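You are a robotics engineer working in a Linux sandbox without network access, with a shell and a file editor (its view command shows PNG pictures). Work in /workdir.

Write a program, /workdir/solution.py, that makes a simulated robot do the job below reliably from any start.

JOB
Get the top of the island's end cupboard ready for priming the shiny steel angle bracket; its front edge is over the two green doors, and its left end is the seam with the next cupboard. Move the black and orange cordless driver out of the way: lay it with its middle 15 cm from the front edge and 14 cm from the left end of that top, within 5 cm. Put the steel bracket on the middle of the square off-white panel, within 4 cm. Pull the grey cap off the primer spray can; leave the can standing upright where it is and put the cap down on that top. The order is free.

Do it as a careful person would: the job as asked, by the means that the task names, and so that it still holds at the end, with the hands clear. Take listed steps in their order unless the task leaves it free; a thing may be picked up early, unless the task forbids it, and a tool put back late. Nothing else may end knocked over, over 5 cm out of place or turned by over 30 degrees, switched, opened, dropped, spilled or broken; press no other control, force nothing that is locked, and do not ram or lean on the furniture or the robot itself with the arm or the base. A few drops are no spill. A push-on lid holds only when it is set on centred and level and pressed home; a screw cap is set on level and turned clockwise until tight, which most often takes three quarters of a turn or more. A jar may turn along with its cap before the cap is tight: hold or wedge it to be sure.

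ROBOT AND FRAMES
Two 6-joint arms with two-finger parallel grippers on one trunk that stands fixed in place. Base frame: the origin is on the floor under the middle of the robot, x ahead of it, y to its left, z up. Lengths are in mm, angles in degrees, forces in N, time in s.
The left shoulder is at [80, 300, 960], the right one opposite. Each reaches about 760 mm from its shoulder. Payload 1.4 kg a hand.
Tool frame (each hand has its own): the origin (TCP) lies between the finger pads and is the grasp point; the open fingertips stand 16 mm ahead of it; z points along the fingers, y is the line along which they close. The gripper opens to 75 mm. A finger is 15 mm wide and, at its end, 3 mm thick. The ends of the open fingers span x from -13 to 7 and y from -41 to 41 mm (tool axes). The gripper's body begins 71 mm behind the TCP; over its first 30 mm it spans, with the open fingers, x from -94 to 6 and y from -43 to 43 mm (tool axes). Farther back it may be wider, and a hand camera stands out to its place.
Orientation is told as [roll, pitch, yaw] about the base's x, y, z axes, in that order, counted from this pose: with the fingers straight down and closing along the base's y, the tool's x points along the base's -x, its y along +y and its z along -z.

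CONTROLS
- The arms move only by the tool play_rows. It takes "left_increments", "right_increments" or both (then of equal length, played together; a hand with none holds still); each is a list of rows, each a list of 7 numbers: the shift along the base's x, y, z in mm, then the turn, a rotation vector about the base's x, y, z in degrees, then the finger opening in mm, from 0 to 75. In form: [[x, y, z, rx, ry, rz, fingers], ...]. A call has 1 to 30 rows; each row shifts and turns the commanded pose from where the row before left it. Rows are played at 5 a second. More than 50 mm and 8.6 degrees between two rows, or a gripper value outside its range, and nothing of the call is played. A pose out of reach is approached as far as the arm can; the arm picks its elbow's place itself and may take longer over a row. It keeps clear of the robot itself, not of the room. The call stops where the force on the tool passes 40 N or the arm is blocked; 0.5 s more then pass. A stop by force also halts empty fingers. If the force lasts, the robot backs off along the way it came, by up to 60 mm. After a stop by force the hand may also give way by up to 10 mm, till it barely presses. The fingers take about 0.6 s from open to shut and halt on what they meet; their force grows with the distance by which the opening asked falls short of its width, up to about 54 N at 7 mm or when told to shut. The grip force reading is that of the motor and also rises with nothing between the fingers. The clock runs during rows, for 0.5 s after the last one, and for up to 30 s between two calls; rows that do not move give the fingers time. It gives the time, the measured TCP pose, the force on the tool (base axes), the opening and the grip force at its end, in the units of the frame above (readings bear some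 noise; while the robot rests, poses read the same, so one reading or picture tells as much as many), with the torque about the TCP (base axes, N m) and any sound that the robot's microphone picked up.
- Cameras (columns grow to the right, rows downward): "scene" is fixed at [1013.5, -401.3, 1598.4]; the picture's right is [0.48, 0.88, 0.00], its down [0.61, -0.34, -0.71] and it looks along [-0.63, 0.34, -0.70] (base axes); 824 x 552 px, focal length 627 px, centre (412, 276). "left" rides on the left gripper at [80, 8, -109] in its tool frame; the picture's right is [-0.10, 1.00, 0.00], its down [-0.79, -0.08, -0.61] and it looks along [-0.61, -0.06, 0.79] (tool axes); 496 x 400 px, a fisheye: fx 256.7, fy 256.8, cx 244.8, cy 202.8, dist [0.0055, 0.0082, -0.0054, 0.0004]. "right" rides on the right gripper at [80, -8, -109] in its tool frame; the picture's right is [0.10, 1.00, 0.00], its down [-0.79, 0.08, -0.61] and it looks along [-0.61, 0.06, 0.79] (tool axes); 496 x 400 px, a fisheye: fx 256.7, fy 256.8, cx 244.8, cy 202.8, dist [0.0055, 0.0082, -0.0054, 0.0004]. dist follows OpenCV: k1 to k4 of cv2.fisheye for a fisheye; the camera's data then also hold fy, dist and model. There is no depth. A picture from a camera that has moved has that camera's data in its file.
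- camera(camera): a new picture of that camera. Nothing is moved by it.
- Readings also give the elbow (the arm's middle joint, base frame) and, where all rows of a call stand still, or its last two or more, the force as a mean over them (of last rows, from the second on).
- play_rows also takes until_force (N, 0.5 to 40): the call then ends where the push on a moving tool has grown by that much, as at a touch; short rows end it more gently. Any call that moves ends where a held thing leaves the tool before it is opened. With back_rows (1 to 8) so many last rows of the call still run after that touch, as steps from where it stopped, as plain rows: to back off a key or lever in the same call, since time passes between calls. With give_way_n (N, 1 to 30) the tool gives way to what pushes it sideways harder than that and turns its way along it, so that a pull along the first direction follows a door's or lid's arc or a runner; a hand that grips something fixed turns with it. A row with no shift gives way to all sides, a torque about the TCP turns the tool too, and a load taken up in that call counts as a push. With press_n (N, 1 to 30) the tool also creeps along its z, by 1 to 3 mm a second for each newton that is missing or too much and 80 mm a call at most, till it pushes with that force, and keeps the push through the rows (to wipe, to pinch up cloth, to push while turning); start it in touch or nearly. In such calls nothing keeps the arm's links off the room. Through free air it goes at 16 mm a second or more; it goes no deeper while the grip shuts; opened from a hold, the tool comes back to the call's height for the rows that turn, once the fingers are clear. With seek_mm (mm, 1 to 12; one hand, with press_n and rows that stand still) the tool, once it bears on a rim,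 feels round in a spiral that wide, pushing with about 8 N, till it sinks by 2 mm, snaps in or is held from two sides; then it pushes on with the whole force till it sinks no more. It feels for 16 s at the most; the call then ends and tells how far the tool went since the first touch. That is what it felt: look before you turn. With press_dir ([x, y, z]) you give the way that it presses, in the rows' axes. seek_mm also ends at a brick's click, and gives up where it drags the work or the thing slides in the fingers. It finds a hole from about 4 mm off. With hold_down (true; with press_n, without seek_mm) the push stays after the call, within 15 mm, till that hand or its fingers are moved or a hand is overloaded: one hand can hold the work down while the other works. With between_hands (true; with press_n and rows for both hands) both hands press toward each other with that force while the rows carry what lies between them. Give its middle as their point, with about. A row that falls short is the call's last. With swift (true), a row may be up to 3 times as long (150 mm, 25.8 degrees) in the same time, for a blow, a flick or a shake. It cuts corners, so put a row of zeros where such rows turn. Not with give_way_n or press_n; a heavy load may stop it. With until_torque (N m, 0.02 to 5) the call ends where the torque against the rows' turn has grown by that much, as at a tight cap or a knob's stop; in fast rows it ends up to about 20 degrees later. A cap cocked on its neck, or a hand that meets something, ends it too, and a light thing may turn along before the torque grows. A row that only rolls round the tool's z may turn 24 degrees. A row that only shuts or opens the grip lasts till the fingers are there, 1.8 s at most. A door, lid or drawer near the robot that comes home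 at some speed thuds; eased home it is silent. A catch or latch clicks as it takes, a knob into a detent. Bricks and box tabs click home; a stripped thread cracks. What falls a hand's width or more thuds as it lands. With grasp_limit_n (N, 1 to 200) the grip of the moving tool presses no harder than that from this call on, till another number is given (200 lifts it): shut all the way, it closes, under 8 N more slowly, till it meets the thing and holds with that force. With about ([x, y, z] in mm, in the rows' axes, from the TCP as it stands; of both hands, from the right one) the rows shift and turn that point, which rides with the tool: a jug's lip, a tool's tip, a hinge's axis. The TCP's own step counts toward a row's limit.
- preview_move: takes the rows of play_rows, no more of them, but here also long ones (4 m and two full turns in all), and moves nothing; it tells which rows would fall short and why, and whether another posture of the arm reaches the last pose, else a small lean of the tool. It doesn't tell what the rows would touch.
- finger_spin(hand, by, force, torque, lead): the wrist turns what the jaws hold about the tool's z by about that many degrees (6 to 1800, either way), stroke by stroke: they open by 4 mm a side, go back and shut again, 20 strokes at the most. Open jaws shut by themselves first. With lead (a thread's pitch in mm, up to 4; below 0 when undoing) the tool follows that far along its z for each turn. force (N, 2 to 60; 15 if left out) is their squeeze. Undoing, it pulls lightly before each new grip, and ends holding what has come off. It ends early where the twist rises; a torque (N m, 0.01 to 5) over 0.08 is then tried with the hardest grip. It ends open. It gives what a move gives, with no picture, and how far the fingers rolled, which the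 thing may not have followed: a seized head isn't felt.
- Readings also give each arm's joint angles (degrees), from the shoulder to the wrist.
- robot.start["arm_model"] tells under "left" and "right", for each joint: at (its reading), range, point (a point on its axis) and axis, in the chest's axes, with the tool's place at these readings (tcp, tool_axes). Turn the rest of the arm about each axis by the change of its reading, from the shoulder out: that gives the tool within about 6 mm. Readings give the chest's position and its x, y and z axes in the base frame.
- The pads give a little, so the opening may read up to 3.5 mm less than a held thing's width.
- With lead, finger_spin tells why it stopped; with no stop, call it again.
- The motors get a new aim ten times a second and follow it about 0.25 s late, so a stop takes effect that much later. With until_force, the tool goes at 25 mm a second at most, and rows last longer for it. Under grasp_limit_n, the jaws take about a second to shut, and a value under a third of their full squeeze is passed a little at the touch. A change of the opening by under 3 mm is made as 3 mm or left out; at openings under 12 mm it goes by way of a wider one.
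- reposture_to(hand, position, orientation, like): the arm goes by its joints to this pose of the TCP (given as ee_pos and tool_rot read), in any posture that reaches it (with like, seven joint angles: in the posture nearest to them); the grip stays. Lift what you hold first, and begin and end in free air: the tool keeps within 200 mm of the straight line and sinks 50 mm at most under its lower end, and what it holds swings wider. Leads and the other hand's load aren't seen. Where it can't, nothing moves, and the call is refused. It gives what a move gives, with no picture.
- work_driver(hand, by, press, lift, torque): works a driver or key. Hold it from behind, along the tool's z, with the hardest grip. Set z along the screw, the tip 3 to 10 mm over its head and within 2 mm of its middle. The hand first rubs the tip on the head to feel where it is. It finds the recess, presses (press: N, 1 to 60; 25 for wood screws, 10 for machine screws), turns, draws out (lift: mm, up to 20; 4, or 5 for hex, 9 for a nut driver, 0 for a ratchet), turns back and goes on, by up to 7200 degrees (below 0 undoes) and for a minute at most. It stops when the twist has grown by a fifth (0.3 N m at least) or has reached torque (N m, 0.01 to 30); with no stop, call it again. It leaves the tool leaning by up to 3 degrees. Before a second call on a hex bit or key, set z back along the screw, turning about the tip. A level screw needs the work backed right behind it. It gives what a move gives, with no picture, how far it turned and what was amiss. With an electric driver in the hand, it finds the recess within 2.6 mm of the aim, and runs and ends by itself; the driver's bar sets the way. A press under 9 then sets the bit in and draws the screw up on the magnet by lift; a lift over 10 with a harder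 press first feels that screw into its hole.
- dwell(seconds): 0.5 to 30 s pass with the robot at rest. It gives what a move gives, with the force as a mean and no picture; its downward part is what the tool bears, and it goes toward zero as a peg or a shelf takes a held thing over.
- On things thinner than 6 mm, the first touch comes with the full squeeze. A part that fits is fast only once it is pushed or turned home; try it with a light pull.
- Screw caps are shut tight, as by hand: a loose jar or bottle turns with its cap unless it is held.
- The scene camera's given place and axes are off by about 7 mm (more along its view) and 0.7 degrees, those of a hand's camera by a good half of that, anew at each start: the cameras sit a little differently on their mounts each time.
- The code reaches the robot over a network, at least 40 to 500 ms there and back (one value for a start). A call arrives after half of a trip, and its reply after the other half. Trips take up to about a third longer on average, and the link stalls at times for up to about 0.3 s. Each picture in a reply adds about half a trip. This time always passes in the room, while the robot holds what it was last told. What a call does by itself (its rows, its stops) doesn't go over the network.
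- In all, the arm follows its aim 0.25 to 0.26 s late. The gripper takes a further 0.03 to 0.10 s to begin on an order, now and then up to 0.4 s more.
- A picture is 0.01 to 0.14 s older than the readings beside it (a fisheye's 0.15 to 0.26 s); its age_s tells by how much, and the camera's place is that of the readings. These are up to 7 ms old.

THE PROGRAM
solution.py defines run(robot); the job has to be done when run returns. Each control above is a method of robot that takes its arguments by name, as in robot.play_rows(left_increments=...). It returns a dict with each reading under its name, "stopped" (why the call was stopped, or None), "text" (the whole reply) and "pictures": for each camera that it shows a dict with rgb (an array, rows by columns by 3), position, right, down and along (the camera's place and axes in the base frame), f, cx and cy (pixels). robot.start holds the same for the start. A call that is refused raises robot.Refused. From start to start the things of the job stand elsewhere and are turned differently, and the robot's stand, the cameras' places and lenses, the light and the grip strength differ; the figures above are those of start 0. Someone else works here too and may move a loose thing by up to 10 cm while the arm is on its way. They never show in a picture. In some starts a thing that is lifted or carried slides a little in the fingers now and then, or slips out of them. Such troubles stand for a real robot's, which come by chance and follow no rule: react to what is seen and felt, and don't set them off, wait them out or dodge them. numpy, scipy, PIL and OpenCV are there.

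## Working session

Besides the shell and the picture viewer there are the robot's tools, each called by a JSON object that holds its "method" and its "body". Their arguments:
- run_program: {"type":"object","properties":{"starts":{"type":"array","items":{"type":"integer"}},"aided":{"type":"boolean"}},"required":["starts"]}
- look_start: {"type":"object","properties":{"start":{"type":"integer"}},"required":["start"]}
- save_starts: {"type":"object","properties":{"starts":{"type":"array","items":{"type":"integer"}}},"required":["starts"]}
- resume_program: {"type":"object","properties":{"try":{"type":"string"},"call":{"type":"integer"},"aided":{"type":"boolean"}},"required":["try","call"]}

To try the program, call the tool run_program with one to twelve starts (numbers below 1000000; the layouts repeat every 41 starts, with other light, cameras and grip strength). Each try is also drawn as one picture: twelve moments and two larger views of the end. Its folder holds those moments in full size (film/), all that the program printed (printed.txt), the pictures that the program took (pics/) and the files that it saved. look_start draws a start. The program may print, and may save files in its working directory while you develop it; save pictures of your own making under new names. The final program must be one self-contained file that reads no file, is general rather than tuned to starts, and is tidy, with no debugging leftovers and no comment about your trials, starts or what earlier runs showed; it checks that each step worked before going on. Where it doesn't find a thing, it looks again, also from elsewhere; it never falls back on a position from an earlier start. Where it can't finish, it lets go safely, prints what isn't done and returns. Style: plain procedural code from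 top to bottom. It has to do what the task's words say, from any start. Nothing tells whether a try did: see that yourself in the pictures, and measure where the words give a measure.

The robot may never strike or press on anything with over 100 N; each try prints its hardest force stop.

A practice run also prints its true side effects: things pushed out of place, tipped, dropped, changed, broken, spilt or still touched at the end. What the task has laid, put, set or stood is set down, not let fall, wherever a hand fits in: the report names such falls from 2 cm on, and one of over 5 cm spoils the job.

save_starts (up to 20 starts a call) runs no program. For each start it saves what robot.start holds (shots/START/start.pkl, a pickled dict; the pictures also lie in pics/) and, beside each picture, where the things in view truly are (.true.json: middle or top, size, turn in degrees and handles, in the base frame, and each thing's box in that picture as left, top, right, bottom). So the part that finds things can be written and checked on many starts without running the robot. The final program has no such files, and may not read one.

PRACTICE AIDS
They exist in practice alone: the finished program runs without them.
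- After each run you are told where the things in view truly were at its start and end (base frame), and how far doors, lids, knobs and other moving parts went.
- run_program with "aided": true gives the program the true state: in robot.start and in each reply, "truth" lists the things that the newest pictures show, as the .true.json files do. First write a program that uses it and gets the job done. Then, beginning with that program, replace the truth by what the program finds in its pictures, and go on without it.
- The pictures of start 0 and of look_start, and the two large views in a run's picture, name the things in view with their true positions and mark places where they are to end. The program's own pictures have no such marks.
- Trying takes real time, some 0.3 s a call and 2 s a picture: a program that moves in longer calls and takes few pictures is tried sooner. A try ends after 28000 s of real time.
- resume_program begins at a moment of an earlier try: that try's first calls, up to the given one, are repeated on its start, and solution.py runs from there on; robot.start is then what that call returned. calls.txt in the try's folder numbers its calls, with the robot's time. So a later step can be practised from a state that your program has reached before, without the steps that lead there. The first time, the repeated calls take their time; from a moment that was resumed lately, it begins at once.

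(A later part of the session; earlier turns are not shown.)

View /workdir/dev/c.png

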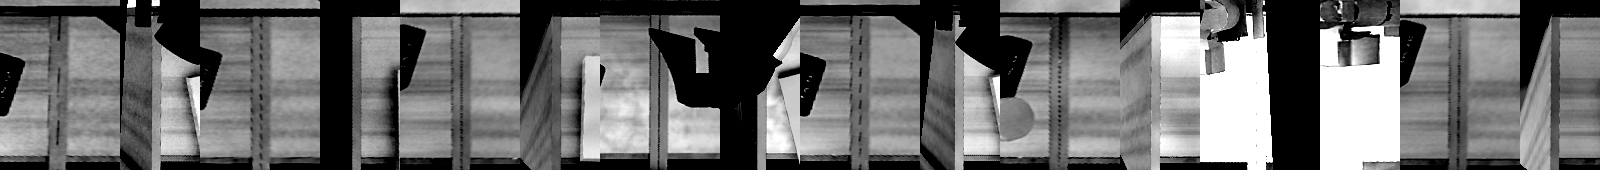

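```bash
cd /workdir && wc -l src/*.py && cat src/a_head.py src/b_shapes.py
```

```text
   24 src/a_head.py
  145 src/b_shapes.py
  334 src/c_see.py
   97 src/d_arm.py
  107 src/e_look.py
  122 src/f_move.py
  167 src/g_handle.py
  197 src/h_job.py
 1193 total
"""Readies the top of the island's end cupboard for priming a steel bracket.

The driver is laid aside, the cap is pulled off the spray can and put down, and the
bracket is set on the panel. Things are found by fitting their shapes to the edges in
the pictures: roughly with the scene camera, then finely with the hand that takes them.

Lengths are in mm, angles in degrees, forces in N.
A place of a thing is [x, y, z of its foot, yaw].
A pose of a hand is [x, y, z, yaw, roll, dip]: roll is the slope of the line along which
the fingers close, and dip turns them about that line, from level (0) to down (90).
"""
import itertools

import cv2
import numpy as np
from scipy.spatial import ConvexHull, cKDTree
from scipy.spatial.distance import cdist
from scipy.spatial.transform import Rotation

HANDS = ("left", "right")
UP = np.array([0.0, 0.0, 1.0])
TOP_Z, TOP_DEPTH, TOP_LENGTH = 870.0, 300.0, 836.0
PANEL_THICK, CAP_FOOT, CAP_HEIGHT, CAN_RADIUS = 18.0, 147.0, 51.0, 33.0


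# ---------------------------------------------------------------- shapes

# Each paint: how its lightness and warmth stand out at its edge, how much a contrast of any
# kind counts there, and the ranges of its lightness and warmth beside those of the wood.
AROUND, DARK, ORANGE, GREY, LABEL, PALE, RIM, STEEL, FINGER, COVER = range(10)
PAINTS = np.array([[0, 0, 0, -9, 9, -9, 9],
                   [-2, 0, 0, -9, -0.35, -9, 0.2],
                   [-0.3, 2, 0, -9, 9, 0.15, 9],
                   [0, -3, 0.4, -0.75, 0.45, -0.35, -0.1],
                   [0, 0, 1, -9, 9, -9, 9],
                   [1, -6, 0.3, 0.03, 0.6, -0.35, -0.06],
                   [0, -4, 0.4, -9, 9, -9, 9],
                   [0, -3, 0.7, -0.85, 0.45, -0.35, -0.05],
                   [-3, 0, 0, -9, 9, -9, 9],
                   [0, 0, 0, -9, 9, -9, 9]], np.float32)


def solid(paint, points):
    """A convex solid: its paint, its corners and the planes of its faces."""
    points = np.array(points, float)
    return paint, points, np.unique(ConvexHull(points).equations.round(4), axis=0)


def box(paint, xs, ys, zs, bevel=0):
    """A box between the given bounds, with its edges bevelled by so much."""
    corners = np.array(list(itertools.product(xs, ys, zs)), float)
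    inward = bevel * np.sign(corners.mean(0) - corners)
    return solid(paint, np.unique(np.vstack([corners + inward * (1 - keep) for keep in np.eye(3)]), axis=0))


def round_solid(paint, profile, lying_at=None):
    """A solid of (height, radius) rings: upright, or lying along x at the given y and z."""
    angles = np.linspace(0, 2 * np.pi, 24, endpoint=False)
    points = np.array([(r * np.cos(a), r * np.sin(a), h) for h, r in profile for a in angles])
    return solid(paint, points if lying_at is None else points[:, ::-1] + (0, *lying_at))


def cap_solid(foot):
    return round_solid(GREY, [(foot, 33), (foot + 47, 33), (foot + CAP_HEIGHT, 30)])


def finger_solids(width):
    """The fingers and the plate behind them, in the tool frame."""
    solids = [box(COVER, (-94, 7), (-64, 64), (-110, -55))]
    rings = [(15, -4, 2.5), (-10, -21, 6.5), (-55, -49, 24.5)]
    for side, pair in itertools.product((1, -1), (rings[:2], rings[1:])):
        solids.append(solid(FINGER, [(x, side * (width / 2 + y), z) for z, back, thick in pair
                                     for x, y in ((6, 0), (6, thick), (back, 0), (back, 2))]))
    return solids


HEAD = (-56.5, 30)
CAN_BODY = [round_solid(paint, [(low, 32.3), (high, 32.3)])
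            for paint, low, high in ((DARK, 3.5, 17), (LABEL, 17, 130), (ORANGE, 130, 146))]
SHAPES = {
    "driver": [round_solid(DARK, [(-71, 24), (-61, 29), (30, 30), (50, 26), (72, 24)], HEAD),
               round_solid(DARK, [(72, 21), (101, 21), (113, 15.5), (120, 7)], HEAD),
               round_solid(ORANGE, [(-45, 31), (-36, 31)], HEAD),
               round_solid(ORANGE, [(23, 31), (32, 31)], HEAD),
               box(DARK, (-22.5, 18), (-38, 76), (12, 48.5), 7), box(DARK, (21, 34), (-23, 3), (25, 38)),
               box(ORANGE, (-6, 2.5), (-11, 57), (47, 50.5)),
               box(DARK, (-34, 58), (69, 88), (4, 68), 3), box(ORANGE, (-36, 62.5), (88, 96), (5, 69)),
               box(DARK, (-43, 67), (96, 146), (0, 73), 5)],
    "bracket": [box(STEEL, (-57, 57), (-25, 25), (0, 3)), box(STEEL, (-60, -57), (-25, 25), (0, 50)),
                box(STEEL, (57, 60), (-25, 25), (0, 50))],
    "panel": [box(RIM, (-100, 100), (-100, 100), (0, 17.5)),
              box(PALE, (-100, 100), (-100, 100), (17.5, PANEL_THICK))],
    "can": CAN_BODY + [cap_solid(145 + 2)],
    "open can": CAN_BODY + [round_solid(LABEL, [(145, 32), (156, 27), (164, 16)])],
    "cap": [cap_solid(0)],
    "trunk": [box(DARK, (-78, 162), (-432, 432), (794, 859)), box(DARK, (-59, -31), (-22, 22), (859, 1250))],
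}
TALL, FLAT = ("can", "open can", "driver", "cap"), ("panel", "bracket")
# The turn after which a thing looks the same again.
SYMMETRY = {"driver": 360, "bracket": 180, "panel": 90, "can": 0, "open can": 0, "cap": 0,
            "trunk": 360}


# The room that things take up, as blocks: x from, x to, y from, y to, z from, z to, and a
# radius by which the block is widened sideways. The top's second block covers what may lie behind it.
BLOCKS = {
    "driver": [(-72, 72, -87, -26, 0, 61, 0), (72, 120, -78, -35, 8, 52, 0), (120, 170, -60, -53, 26, 34, 0),
               (-42, -24, -100, -86, 22, 38, 0), (-23, 18, -26, 70, 11, 51, 0), (-44, 71, 69, 147, 0, 75, 0)],
    "bracket": [(-60, -54, -25, 25, 0, 50, 0), (54, 60, -25, 25, 0, 50, 0), (-54, 54, -25, 25, 0, 6, 0)],
    "panel": [(-100, 100, -100, 100, 0, PANEL_THICK, 0)],
    "can": [(0, 0, 0, 0, 0, CAP_FOOT + CAP_HEIGHT, CAN_RADIUS)],
    "open can": [(0, 0, 0, 0, 0, 179, CAN_RADIUS)],
    "cap": [(0, 0, 0, 0, 0, CAP_HEIGHT, CAN_RADIUS)],
    "top": [(-10, 2000, -TOP_LENGTH, 2000, -TOP_Z, 0, 0), (TOP_DEPTH + 40, 2000, -2000, 2000, 0, 65, 0)],
    "trunk": [(-78, 162, -432, 432, 0, 859, 0), (60, 60, 300, 300, 0, 1000, 45),
              (60, 60, -300, -300, 0, 1000, 45)],
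}


def spin(yaw):
    """The matrices of turns about the vertical."""
    c, s = np.cos(np.radians(yaw)), np.sin(np.radians(yaw))
    o = np.zeros_like(c)
    return np.stack([c, -s, o, s, c, o, o, o, o + 1], -1).reshape(np.shape(yaw) + (3, 3))


def to_base(place, points):
    return np.asarray(points, float) @ spin(place[3]).T + place[:3]


def to_local(place, points):
    return (np.asarray(points, float) - place[:3]) @ spin(place[3])


def turn_matrix(vector):
    return Rotation.from_rotvec(vector, degrees=True).as_matrix()


def wrap(angle, period=360):
    return (angle + period / 2) % period - period / 2


def grid(*ranges):
    return np.array(list(itertools.product(*ranges)), float)


def distance_from(name, place, points):
    """How far the points lie outside a thing's blocks."""
    local = to_local(place, points).T.astype(np.float32)
    nearest = np.inf
    for *bounds, radius in BLOCKS[name]:
        x, y, z = (np.maximum(bounds[2 * i] - local[i], local[i] - bounds[2 * i + 1]) for i in range(3))
        nearest = np.minimum(nearest, corner_distance(corner_distance(x, y) - radius, z))
    return nearest.T


def corner_distance(a, b):
    return np.sqrt(np.maximum(a, 0) ** 2 + np.maximum(b, 0) ** 2) + np.minimum(np.maximum(a, b), 0)


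def thing_balls(name):
    """Balls (x, y, z, radius in the thing's own frame) that together stand for a thing."""
    balls = []
    for *bounds, widening in BLOCKS[name]:
        spans = np.reshape(bounds, (3, 2)) + 0.85 * widening * np.array([[-1, 1], [-1, 1], [0, 0]])
        radius = min(15, np.ptp(spans, axis=1).min() / 2)
        balls.append(grid(*[np.linspace(low + radius, high - radius, int((high - low - 2 * radius) / 35 + 1.9))
                            for low, high in spans], [radius]))
    return np.vstack(balls)
```

```bash
cd /workdir && cat src/c_see.py
```

```text
# ---------------------------------------------------------------- seeing

def make_view(picture):
    """A picture made ready for fitting: its lens, pixel rays, lightness and warmth."""
    rgb = np.log(picture["rgb"].astype(np.float32) + 16)
    view = {"at": np.array(picture["position"], float), "dist": picture.get("dist"),
            "axes": np.array([picture[k] for k in ("right", "down", "along")], float),
            "focal": np.array([picture["f"], picture.get("fy", picture["f"])], float),
            "centre": np.array([picture["cx"], picture["cy"]], float),
            "tones": np.dstack([rgb.mean(2), rgb[..., 0] - rgb[..., 2]]),
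            "free": np.full(rgb.shape[:2], 1e5, np.float32)}
    flat = (np.dstack(np.indices(rgb.shape[:2])[::-1]) - view["centre"]) / view["focal"]
    if view["dist"] is None:
        rays = np.dstack([flat, np.ones(flat.shape[:2])])
    else:
        angles = np.linspace(0, 1.5, 200)
        radius = np.linalg.norm(flat, axis=2) + 1e-9
        angle = np.interp(radius, fisheye_radius(view, angles), angles)
        rays = np.dstack([flat * (np.sin(angle) / radius)[..., None], np.cos(angle)])
        view["free"][radius > 1.03] = 0
    view["rays"] = (rays / np.linalg.norm(rays, axis=2, keepdims=True)).astype(np.float32)
    view["free"][[0, -1]] = view["free"][:, [0, -1]] = 0
    return view


def fisheye_radius(view, angle):
    k1, k2, k3, k4 = (float(k) for k in view["dist"])
    square = angle * angle
    return angle * (1 + square * (k1 + square * (k2 + square * (k3 + square * k4))))


def to_pixels(view, seen):
    """The pixels of points that are given in the camera's own axes."""
    if view["dist"] is None:
        scale = 1 / np.maximum(seen[..., 2], 1)
    else:
        off_axis = np.hypot(seen[..., 0], seen[..., 1]) + 1e-6
        scale = fisheye_radius(view, np.minimum(np.arctan2(off_axis, seen[..., 2]), 1.8)) / off_axis
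    return seen[..., :2] * scale[..., None] * view["focal"].astype(seen.dtype) \
        + view["centre"].astype(seen.dtype)


def in_camera(view, points):
    return (points - view["at"]) @ view["axes"].T


def project(view, points):
    return to_pixels(view, in_camera(view, points))


def sample(image, pixels):
    """The image's values at a table of pixels, zero outside of it."""
    return cv2.remap(image, pixels.astype(np.float32), None, cv2.INTER_LINEAR)


def in_sight(view, points):
    """Which of the points lie in the picture and are not hidden."""
    pixels = project(view, points).reshape(-1, points.shape[-2], 2)
    return sample(view["free"], pixels).reshape(points.shape[:-1]) > np.linalg.norm(points - view["at"], axis=-1)


def render(view, solids, place):
    """For each pixel the number of the solid that it shows (-1: none) and its distance."""
    height, width = view["free"].shape
    which = np.full((height, width), -1)
    depth = np.full((height, width), 1e5, np.float32)
    eye = to_local(place, view["at"])
    for number, (_, points, planes) in enumerate(solids):
        pixels = project(view, to_base(place, points))
        margin = 2 + 0.15 * np.ptp(pixels, axis=0).max()
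        low = np.clip(pixels.min(0) - margin, 0, (width, height)).astype(int)
        high = np.clip(pixels.max(0) + margin, 0, (width, height)).astype(int)
        window = np.s_[low[1]:high[1], low[0]:high[0]]
        rays = view["rays"][window]
        enter = np.zeros(rays.shape[:2], np.float32)
        leave = enter + 1e5
        for plane in planes:
            slope = rays @ (view["axes"] @ spin(place[3]) @ plane[:3]).astype(np.float32) + 1e-9
            reach = np.float32(-plane[:3] @ eye - plane[3]) / slope
            enter = np.where(slope < 0, np.maximum(enter, reach), enter)
            leave = np.where(slope > 0, np.minimum(leave, reach), leave)
        hit = (enter < leave) & (enter < depth[window])
        which[window][hit] = number
        depth[window][hit] = enter[hit]
    return which, depth


def hide(view, solids, place, grow):
    """Marks what lies behind the solids, and so many pixels around them, as hidden."""
    depth = render(view, solids, place)[1]
    view["free"] = np.minimum(view["free"], cv2.erode(depth, np.ones((2 * grow + 1,) * 2, np.uint8)))


def hide_balls(view, centres, radii):
    distances = np.linalg.norm(centres - view["at"], axis=1)
    pixels = project(view, centres)
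    depth = np.full_like(view["free"], 1e5)
    for i in np.argsort(-distances):
        if np.abs(pixels[i]).max() < 3000 and distances[i] > radii[i]:
            size = int(view["focal"][0] * (radii[i] + 8) / distances[i])
            cv2.circle(depth, tuple(int(v) for v in pixels[i]), size, float(distances[i] - radii[i]), -1)
    view["free"] = np.minimum(view["free"], depth)


def spread_over(rows, count):
    return rows[np.linspace(0, len(rows) - 1, min(count, len(rows))).astype(int)]


def outline(view, solids, place, count):
    """Points on the edges that the solids would show: where each lies on the thing, its
    outward direction in the picture, and the contrast that is to be expected across it.
    Then points inside of the edges, and the ranges of their tones."""
    which, depth = render(view, solids, place)
    paints = np.array([paint for paint, _, _ in solids] + [AROUND])
    shown = paints[which]
    found = []
    for step in ((0, 1), (1, 0)):
        first = np.s_[:which.shape[0] - step[0], :which.shape[1] - step[1]]
        second = np.s_[step[0]:, step[1]:]
        a, b = shown[first], shown[second]
        edge = (a != b) | ((a == STEEL) & (which[first] != which[second]))
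        edge &= (a != COVER) & (b != COVER) & (a * b != ORANGE * LABEL)
        one = np.argwhere(edge)
        other = one + step
        swap = (depth[tuple(other.T)] < depth[tuple(one.T)])[:, None]
        found.append(np.hstack([np.where(swap, other, one), np.where(swap, one, other)]))
    found = spread_over(np.vstack(found), count)
    inner, outer = tuple(found[:, :2].T), tuple(found[:, 2:].T)
    offsets = np.indices((7, 7)).reshape(2, -1).T - 3
    patch = np.clip(found[:, None, :2] + offsets, 0, np.array(which.shape) - 1)
    beyond = which[patch[..., 0], patch[..., 1]] != which[inner][:, None]
    beyond &= shown[patch[..., 0], patch[..., 1]] == shown[outer][:, None]
    normals = (beyond @ offsets + 0.01 * (found[:, 2:] - found[:, :2]))[:, ::-1]
    normals /= np.linalg.norm(normals, axis=1, keepdims=True) + 1e-9
    rays = (view["rays"][inner] + view["rays"][outer]) / 2 @ view["axes"]
    points = to_local(place, view["at"] + rays * depth[inner][:, None])
    own, behind = PAINTS[shown[inner]], PAINTS[shown[outer]]
    expected = np.c_[own[:, :2] - behind[:, :2], np.maximum(own[:, 2], behind[:, 2])]
    inside = tuple(spread_over(np.argwhere(np.isin(shown, (DARK, ORANGE, GREY, PALE, STEEL, FINGER))), count // 3).T)
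    patches = to_local(place, view["at"] + view["rays"][inside] @ view["axes"] * depth[inside][:, None])
    return points, normals, expected, patches, PAINTS[shown[inside], 3:]


def paint_match(view, seen, ranges):
    """The share of the visible points (in the camera's axes) whose tones lie in their ranges."""
    pixels = to_pixels(view, seen)
    tones, visible = sample(view["tones"], pixels), sample(view["free"], pixels) > np.linalg.norm(seen, axis=2)
    fitting = ((tones > ranges[:, None, 0::2]) & (tones < ranges[:, None, 1::2])).all(2)
    return (fitting & visible).sum(0) / (visible.sum(0) + 0.01)


def edge_strength(change, expected):
    """How well a change of lightness and warmth across an edge suits the expected contrast."""
    signed = change[..., 0] * expected[..., 0] + change[..., 1] * expected[..., 1]
    plain = np.hypot(2.5 * change[..., 0], 4 * change[..., 1])
    return np.maximum(signed + expected[..., 2] * plain, 0)


def pixel_size(view, solids, place):
    """The millimetres that one pixel spans at a thing."""
    middle = np.mean([points.mean(0) for _, points, _ in solids], axis=0)
    return np.linalg.norm(to_base(place, middle) - view["at"]) / view["focal"][0]


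def search(view, name, centre, shifts, yaws):
    """The three likeliest places of a thing among the given shifts from a centre and yaws, with scores."""
    blur = 3 / pixel_size(view, SHAPES[name], np.r_[centre, 0])
    image = np.dstack([cv2.GaussianBlur(view["tones"], (0, 0), blur), view["free"]])
    moved = (shifts @ view["axes"].T).astype(np.float32)
    scores = np.zeros((len(yaws), len(shifts)))
    for row, yaw in enumerate(yaws):
        place = np.r_[centre, yaw]
        points, normals, expected, patches, ranges = outline(view, SHAPES[name], place, 90)
        if len(points) < 20 or len(patches) == 0:
            continue
        seen, inside = (in_camera(view, to_base(place, p)).astype(np.float32)[:, None] + moved
                        for p in (points, patches))
        pixels, across = to_pixels(view, seen), (1.7 * blur * normals[:, None]).astype(np.float32)
        inner, outer = sample(image, pixels - across), sample(image, pixels + across)
        visible = np.minimum(inner[..., 2], outer[..., 2]) > seen[..., 2]
        strength = np.tanh(edge_strength(inner - outer, expected[:, None]))
        scores[row] = (strength * visible).sum(0) / (0.7 * visible.sum(0) + 0.3 * len(points))
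        scores[row] *= 0.3 + 0.7 * paint_match(view, inside, ranges)
    places = []
    while not places or (len(places) < 3 and scores.max() > 0):
        row, column = np.unravel_index(scores.argmax(), scores.shape)
        places.append((np.r_[centre + shifts[column], yaws[row]], scores.max()))
        alike = np.abs(wrap(np.array(yaws) - yaws[row], SYMMETRY[name] or 360)) < 25
        scores[np.ix_(alike, np.linalg.norm(shifts - shifts[column], axis=1) < 15)] = 0
    return places


def tilted(view, state):
    """The view with its camera turned about the hand by the state's last two numbers."""
    turn, pivot = turn_matrix([state[4], state[5], 0]), view.get("pivot", view["at"])
    return dict(view, at=pivot + turn @ (view["at"] - pivot), axes=view["axes"] @ turn.T)


def refine(view, solids, state, prior, slack, by_paint=0.7, span=7):
    """Slides a shape onto the picture's edges from about span mm away. The state is its place
    and the tilt of the camera; slack says how far each number may stray from the prior.
    Returns the state and how much of the shape the picture bears out (0 to 1)."""
    state, image = np.array(state, float), cv2.GaussianBlur(view["tones"], (0, 0), 0.7)
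    pixel = pixel_size(view, solids, state)
    for reach in (*np.geomspace(np.clip(span / pixel, 3, 9), 1.2, 4), 1.0):
        camera = tilted(view, state)
        points, normals, expected, patches, ranges = outline(camera, solids, state[:4], 400)
        if len(points) < 20 or len(patches) == 0:
            return state, 0.0
        pixels = project(camera, to_base(state, points))
        distances = np.linalg.norm(to_base(state, points) - camera["at"], axis=1)
        visible = in_sight(camera, to_base(state, points))
        steps = np.arange(-int(3 * reach), int(3 * reach) + 0.1, 0.5)
        line = pixels[:, None] + steps[:, None] * normals[:, None]
        across, along = normals[:, None], normals[:, None, ::-1] * (1, -1)
        change = sum(sample(image, line - across + k * along) - sample(image, line + across + k * along)
                     for k in (-1.5, 0, 1.5)) / 3
        strength = edge_strength(change, expected[:, None])
        strength *= visible[:, None] & (sample(view["free"], line) > distances[:, None])
        pull = (strength / (strength.max(1, keepdims=True) + 0.15)) ** 2
        slopes = np.array([((project(tilted(view, state + d), to_base(state + d, points)) - pixels)
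                            * normals).sum(1) * 10 for d in np.eye(6) / 10]).T
        step = np.zeros(6)
        for _ in range(8):
            weights = pull * np.exp(-0.5 * ((steps - (slopes @ step)[:, None]) / reach) ** 2)
            total = weights.sum(1)
            trusted = slopes.T * total / (total + 0.5) * 100 / len(points) / reach ** 2
            step = np.linalg.solve(trusted @ slopes + np.diag(slack ** -2.0),
                                   trusted @ (weights @ steps / (total + 1e-9))
                                   + (prior - state) / slack ** 2)
        state += step
    on_edge = np.abs(steps - (slopes @ step)[:, None]) <= 1
    borne = np.tanh(2.5 * (strength * on_edge).max(1))
    painted = paint_match(view, in_camera(tilted(view, state), to_base(state, patches))[:, None], ranges)
    return state, borne.sum() / (0.8 * visible.sum() + 0.2 * len(points)) * (1 - by_paint * (1 - painted[0]))


def best_fit(fits):
    return max(fits, key=lambda fit: fit[1], default=(None, 0.0))


def locate(view, name, centre, shifts, yaws, tilt=(0, 0)):
    """The state of the best fit of a thing around a centre, and its score.
    A hand is not quite where it is read to be, so its view may also rise and tilt."""
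    slack = np.array([300, 300, 10, 300, 2.5, 2.5] if "pivot" in view else [300, 300, 0.01, 300, 0.01, 0.01])
    if not SYMMETRY[name]:
        slack[3] = 0.01
    places = search(tilted(view, np.r_[centre, 0, tilt]), name, centre, shifts, yaws)
    return best_fit(refine(view, SHAPES[name], np.r_[place, tilt], np.r_[place, tilt], slack)
                    for place, _ in places)


def aim(view, name, things, expected, slack, tilts):
    """The state in which a hand's camera sees a thing that is expected within the slack, and its score.
    The other things in view tell how the hand is turned; the thing itself then tells its place."""
    place, others = things[name], set(things) & set(TALL + FLAT) - {name}
    together = SHAPES[name] + [solid(paint, to_local(place, to_base(things[other], points)))
                               for other in sorted(others) for paint, points, _ in SHAPES[other]]
    shifts = grid(*[np.linspace(-2.4, 2.4, 11)] * 3) * slack[:3]
    starts = []
    for tilt in expected[4:] + tilts:
        found, score = search(tilted(view, np.r_[expected[:4], tilt]), name, expected[:3], shifts, [expected[3]])[0]
        starts.append((np.r_[found, tilt], score))
    starts = [expected] + [start for start, _ in sorted(starts, key=lambda start: -start[1])[:5]]
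    state = max((refine(view, together, start, expected, slack, 0.2, span) for start in starts for span in (7, 2)),
                key=lambda fit: fit[1] - 0.004 * np.sum(((fit[0] - expected) / slack) ** 2))[0]
    for other in others & set(TALL):
        hide(view, SHAPES[other], things[other], 5)
    return refine(view, SHAPES[name], state, state, np.array([3, 3, 3, 2, 0.2, 0.2]), 0.2, 2)


def measure_against_wood(view, top):
    """Makes the view's tones count from those of the top's bare wood."""
    points = to_base(top, grid(range(20, 290, 10), range(-810, 0, 10), [0]))
    tones = sample(view["tones"], project(view, points)[None])[0, in_sight(view, points)]
    tones = tones if len(tones) > 50 else view["tones"].reshape(-1, 2)[::50]
    tones = tones[tones[:, 0] > np.percentile(tones[:, 0], 90) - 0.7]
    warmth = np.percentile(tones[:, 1], 70, method="nearest")
    view["tones"] = view["tones"] - np.median(tones[np.abs(tones[:, 1] - warmth) < 0.06], axis=0)


def find_top(view):
    """The place of the top's front left corner (x along its depth) and the fit's score."""
    xs, ys = np.arange(100.0, 900, 2), np.arange(-800.0, 800, 2)
    flat = np.dstack([*np.meshgrid(xs, ys, indexing="ij"), np.full((len(xs), len(ys)), TOP_Z)])
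    deep, long = int(TOP_DEPTH / 2), int(TOP_LENGTH / 2)
    rows, columns = np.arange(20, len(xs) - deep - 20), np.arange(long + 20, len(ys) - 20)
    neutral, bright = np.percentile(view["tones"][..., 1], 15), np.percentile(view["tones"][..., 0], 90)
    fits = []
    for yaw in np.arange(-10, 10.1, 1.0):
        points = flat @ spin(yaw).T
        visible = cv2.erode(in_sight(view, points).astype(np.float32), np.ones((5, 5), np.uint8))
        tones = sample(view["tones"], project(view, points))
        wood = np.clip((tones[..., 1] - neutral) / 0.07 - 1, 0, 1) * np.clip((tones[..., 0] - bright) / 0.4 + 2.2, 0, 1)
        wood = cv2.blur(wood * visible, (long, deep))
        lines = []
        for axis, size in ((0, (long // 4, 1)), (1, (1, deep - 10))):
            change = (np.roll(tones, 1, axis) - np.roll(tones, -1, axis)) * visible[..., None]
            change = np.tanh(edge_strength(cv2.blur(change, size), np.array([0, 0, 2.0])))
            lines.append(cv2.dilate(change.astype(np.float32), np.ones((3, 3), np.uint8)))
        lengthwise, crosswise = cv2.blur(lines[0], (long * 3 // 4, 1)), lines[1]
        terms = [(lengthwise, x, -long // 2, w) for x, w in ((0, 2), (deep - 4, 1), (deep, 1))]
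        terms += [(crosswise, deep // 2, y, 0.8) for y in (9, 0, -9, 9 - long, -long)]
        terms += [(wood, deep // 2, -long // 2, 4)]
        score = sum(w * image[np.ix_(rows + x, columns + y)] for image, x, y, w in terms) / 12
        row, column = np.unravel_index(score.argmax(), score.shape)
        fits.append((np.r_[points[rows[row] - 3, columns[column]], yaw], score[row, column]))
    return best_fit(fits)


def find_hand_mount(view, pose):
    """How far a hand's camera sits off its given place (tool axes), from how it sees the open fingers."""
    own = seen_from_tool(view, pose)
    slack = np.array([3, 4, 3, 0.01, 0.01, 0.01])
    state, score = best_fit(refine(own, finger_solids(75), np.r_[shift, 0, 0, 0, 0], np.zeros(6), slack)
                            for shift in grid((-3, 3), (-3, 3)))
    return -state[:3], score


def seen_from_tool(view, pose):
    return dict(view, at=(view["at"] - pose[:3]) @ axes_of(pose), axes=view["axes"] @ axes_of(pose))


def find_scene_mount(view):
    """The scene camera's true place and axes, from how it sees the robot's own trunk."""
    view = dict(view, tones=view["tones"] - np.float32([np.percentile(view["tones"][..., 0], 70), 0.2]))
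    slack, steps = np.array([12, 12, 7, 0.7, 0.7, 0.7]), range(-48, 49, 4)
    state, score = best_fit(refine(view, SHAPES["trunk"], np.r_[place, 0, 0], np.zeros(6), slack)
                            for place, _ in search(view, "trunk", np.zeros(3), grid(steps, steps, [0]), [-1.5, 0, 1.5]))
    if state is None:
        return {}, score
    camera = tilted(view, state)
    return {"at": to_local(state, camera["at"]), "axes": camera["axes"] @ spin(state[3])}, score
```

```bash
cd /workdir && cat src/d_arm.py src/e_look.py
```

```text
# ---------------------------------------------------------------- the arms

DOWN = np.diag([-1.0, 1.0, -1.0])
SIDE = {"left": 1, "right": -1}
UPPER_ARM, FOREARM, WRIST_LINK = 264.0, 252.2, 73.9
UPPER_ARM_BALLS = 4
JOINT_RANGES = np.array([(-140, 140), (-88, 118), (14, 175), (-88, 88), (-88, 88), (-118, 118)])
JOINT_STIFFNESS = np.array([80, 80, 80, 11, 10, 10])  # N m per radian


def axes_of(poses):
    """The tool's axes, as columns, for any number of poses."""
    angles = np.reshape(poses, (-1, 6))[:, 3:] - (0, 0, 90)
    turns = Rotation.from_euler("ZXY", angles, degrees=True).as_matrix()
    return (turns @ DOWN).reshape(np.shape(poses)[:-1] + (3, 3))


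def pose_of(job, hand):
    """The hand's pose at the last reading."""
    turn = Rotation.from_euler("xyz", job["now"][hand + "_tool_rot"], degrees=True)
    return pose_from(job["now"][hand + "_ee_pos"], turn.as_matrix() @ DOWN)


def posture(hand, poses):
    """For each pose the six joints' points and axes, and the degrees left to the nearest limit."""
    axes = axes_of(poses)
    across, ahead = axes[..., 0], axes[..., 2]
    wrist = poses[..., :3] - 43.7 * across - 166.5 * ahead
    foot = np.array([60, 300 * SIDE[hand], 960.0])
    swing = np.arctan2(wrist[..., 1] - foot[1], wrist[..., 0] - foot[0])
    outward = np.stack([np.cos(swing), np.sin(swing), 0 * swing], -1)
    hinge = np.cross(UP, outward)
    side = np.arcsin(np.clip(np.vecdot(ahead, hinge), -0.9999, 0.9999))
    link = (ahead - np.sin(side)[..., None] * hinge) / np.cos(side)[..., None]
    slope = np.arctan2(np.vecdot(link, outward), link[..., 2]) % (2 * np.pi)
    shoulder, knuckle = foot + 20 * outward, wrist - WRIST_LINK * link
    far, high = np.vecdot(knuckle - shoulder, outward), knuckle[..., 2] - foot[2]
    cosine = (far ** 2 + high ** 2 - UPPER_ARM ** 2 - FOREARM ** 2) / (2 * UPPER_ARM * FOREARM)
    bend = np.arccos(np.clip(cosine, -1, 1))
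    lean = np.arctan2(far, high) - np.arctan2(FOREARM * np.sin(bend), UPPER_ARM + FOREARM * np.cos(bend))
    elbow = shoulder + UPPER_ARM * (np.sin(lean)[..., None] * outward + np.cos(lean)[..., None] * UP)
    unrolled = np.cross(hinge, link)
    roll = np.arctan2(np.vecdot(np.cross(unrolled, across), ahead), np.vecdot(unrolled, across))
    fold = bend + np.radians(13.76)
    angles = np.degrees(np.stack([swing, lean, fold, slope - lean - fold, side, roll], -1))
    spare = np.minimum(angles - JOINT_RANGES[:, 0], JOINT_RANGES[:, 1] - angles)
    spare[..., 2] = np.minimum(spare[..., 2], (0.98 - cosine) * 100)
    points = np.stack([foot + 0 * wrist, shoulder, elbow, knuckle, wrist, wrist], -2)
    return points, np.stack([UP + 0 * hinge, hinge, hinge, hinge, -unrolled, ahead], -2), spare.min(-1)


def pose_from(position, axes):
    return np.r_[position, Rotation.from_matrix(axes @ DOWN).as_euler("ZXY", degrees=True) + (0, 0, 90)]


def pushing(hand, pose, lift, at):
    """The pose to ask for so that the soft joints, held at the given pose, lift a point with so many N."""
    points, axes, _ = posture(hand, pose)
    angles = np.degrees(np.cross(axes, at - points) @ UP * lift / 1000 / JOINT_STIFFNESS)
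    position, tool = pose[:3], axes_of(pose)
    for point, axis, angle in zip(points[::-1], axes[::-1], angles[::-1]):
        turn = turn_matrix(axis * angle)
        position, tool = point + turn @ (position - point), turn @ tool
    return pose_from(position, tool)


def backed(poses, distance):
    """The poses drawn back along their fingers."""
    return np.concatenate([poses[..., :3] - distance * axes_of(poses)[..., 2], poses[..., 3:]], -1)


def raised(poses, height):
    return poses + (0, 0, height, 0, 0, 0)


def hand_balls(width):
    """Balls (x, y, z, radius in the tool frame) that together stand for a hand."""
    finger = [(1, 2, 11, 6), (1, 3, -4, 6), (-11, 3, -4, 6), (0, 5, -21, 8), (-21, 3, -21, 7),
              (-2, 10, -39, 10), (-32, 5, -39, 9), (-3, 15, -57, 12), (-28, 12, -57, 12),
              (-54, 9, -61, 12), (-82, 9, -68, 13)]
    balls = [(x, side * (width / 2 + y), z, r) for x, y, z, r in finger for side in (1, -1)]
    balls += [(x, y, -82, 17) for x in (-10, -44, -78) for y in (-28, 0, 28)]
    balls += [(-44, 0, z, 33) for z in (-115, -145, -175)] + [(-78, 0, -108, 20)]
    balls += [(x, 0, -120, 11) for x in (0, 20, 40, 60)] + [(84, 0, -116, 21)]
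    return np.array(balls, float)


def arm_balls(hand, poses, balls):
    """The centres and radii of the hand's balls, followed by those of the arm's links."""
    points, axes, _ = posture(hand, poses)
    centres = [poses[..., None, :3] + balls[:, :3] @ np.swapaxes(axes_of(poses), -1, -2)]
    centres += [points[..., 4:5, :] + 62 * axes[..., 4:5, :], points[..., 3:5, :].mean(-2, keepdims=True)]
    centres += [points[..., i, None, :] + share * (points[..., i - 1, None, :] - points[..., i, None, :])
                for i, shares in ((3, (0, 0.2, 0.4, 0.6, 0.8, 1)), (2, (0.25, 0.5, 0.75, 1))) for share in shares]
    return np.concatenate(centres, -2), np.r_[balls[:, 3], 46, 48, 48, 48, 54, 62, 70, 75, [46] * UPPER_ARM_BALLS]


# ---------------------------------------------------------------- looking about

FOUND, SURE = 0.62, 0.7
NEARBY = grid(range(-18, 19, 3), range(-18, 19, 3), [0])


def balls_of(job, hand):
    """The balls of a hand as it is now, with those of what it holds."""
    return np.vstack([hand_balls(job["now"][hand + "_width"]), job["load"][hand]])


def hide_arms(job, view, hands):
    for hand in hands:
        hide_balls(view, *arm_balls(hand, pose_of(job, hand), balls_of(job, hand)))


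def take_view(job, camera):
    """A new picture from the camera's true place, with the robot's own parts marked as hidden."""
    view = make_view(job["robot"].camera(camera=camera)["pictures"][camera])
    if camera == "scene":
        view.update(job["mounts"]["scene"])
    else:
        pose = pose_of(job, camera)
        view.update(at=view["at"] + axes_of(pose) @ job["mounts"][camera], pivot=pose[:3])
        own = seen_from_tool(view, pose)
        hide(own, finger_solids(job["now"][camera + "_width"]), np.zeros(4), 5)
        view["free"] = own["free"]
    hide_arms(job, view, [hand for hand in HANDS if hand != camera])
    if "top" in job["things"]:
        measure_against_wood(view, job["things"]["top"])
    return view


def free_spots(job, name, spots):
    """Those of the spots on the top where the thing could stand, raised where the panel lies."""
    for other, place in job["things"].items():
        if other in SYMMETRY and name not in (other, "panel") and other != "panel":
            spots = spots[distance_from(other, place, spots + 25 * UP) > 18]
    if name != "panel" and "panel" in job["things"]:
        spots = spots + PANEL_THICK * UP * (distance_from("panel", job["things"]["panel"], spots + UP) < 0)[:, None]
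    return spots


def find(job, view, name):
    """Looks for a thing at its last place, then all over the top. Returns its place or None."""
    last, fits = job["things"].get(name), []
    if last is not None:
        state, score = locate(view, name, last[:3], NEARBY, [last[3]])
        shift = np.linalg.norm(state[:2] - last[:2])
        if score > SURE and shift < 6:
            return np.r_[state[:2], last[2], state[3]]
        fits.append((state, score + 0.12 * (shift < 20)))
    for along in np.arange(0.125, 1, 0.25) * TOP_LENGTH:
        centre = to_base(job["things"]["top"], (TOP_DEPTH / 2, -along, 0))
        spots = free_spots(job, name, centre + grid(range(-156, 157, 6), range(-108, 109, 6), [0]))
        state, score = locate(view, name, centre, spots - centre, np.arange(0, SYMMETRY[name] or 1, 10))
        if score > 0.6 * FOUND:
            fits += [(state, score), locate(view, name, state[:3], NEARBY, [state[3]], state[4:])]
    state, score = best_fit(fits)
    if score < (SURE if "pivot" in view else FOUND):
        return None
    return np.r_[state[:2], TOP_Z + PANEL_THICK * (state[2] > TOP_Z + PANEL_THICK / 2), state[3]]


def survey(job, camera, names):
    """Brings the places of the named things up to date with one picture, and notes those not seen."""
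    view = take_view(job, camera)
    for name in TALL + FLAT:
        if name in names:
            place = find(job, view, name)
            if place is None:
                job["missing"].add(name)
            else:
                job["missing"].discard(name)
                job["things"][name] = place
        if name in TALL and name in job["things"] and name not in job["missing"]:
            hide(view, SHAPES[name], job["things"][name], 2)


def check_cap(job):
    """Goes by the scene camera where it disagrees about whether the can has its cap on."""
    things, view = job["things"], take_view(job, "scene")
    for name, other in (("can", "open can"), ("open can", "can")):
        if name in things:
            believed, seen = (locate(view, kind, things[name][:3], NEARBY, [0])[1] for kind in (name, other))
            if seen > max(FOUND, believed + 0.05):
                things[other] = things.pop(name)
                things.pop("cap", None)
            return


def moved_things(job):
    """The things that the scene camera should see at their places, but doesn't."""
    view, moved = take_view(job, "scene"), []
    for name in TALL + FLAT[::-1]:
        place = job["things"].get(name)
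        if place is None or name in job["missing"]:
            continue
        edge = to_base(place, outline(view, SHAPES[name], place, 100)[0])
        if name not in job["gripped"].values() and len(edge) and in_sight(view, edge).mean() > 0.55:
            state, score = locate(view, name, place[:3], NEARBY, [place[3]])
            if score < 0.6 * FOUND or (score > 0.8 * FOUND and np.linalg.norm(state[:2] - place[:2]) > 14):
                moved.append(name)
        hide(view, SHAPES[name], place, 2)
    return moved
```

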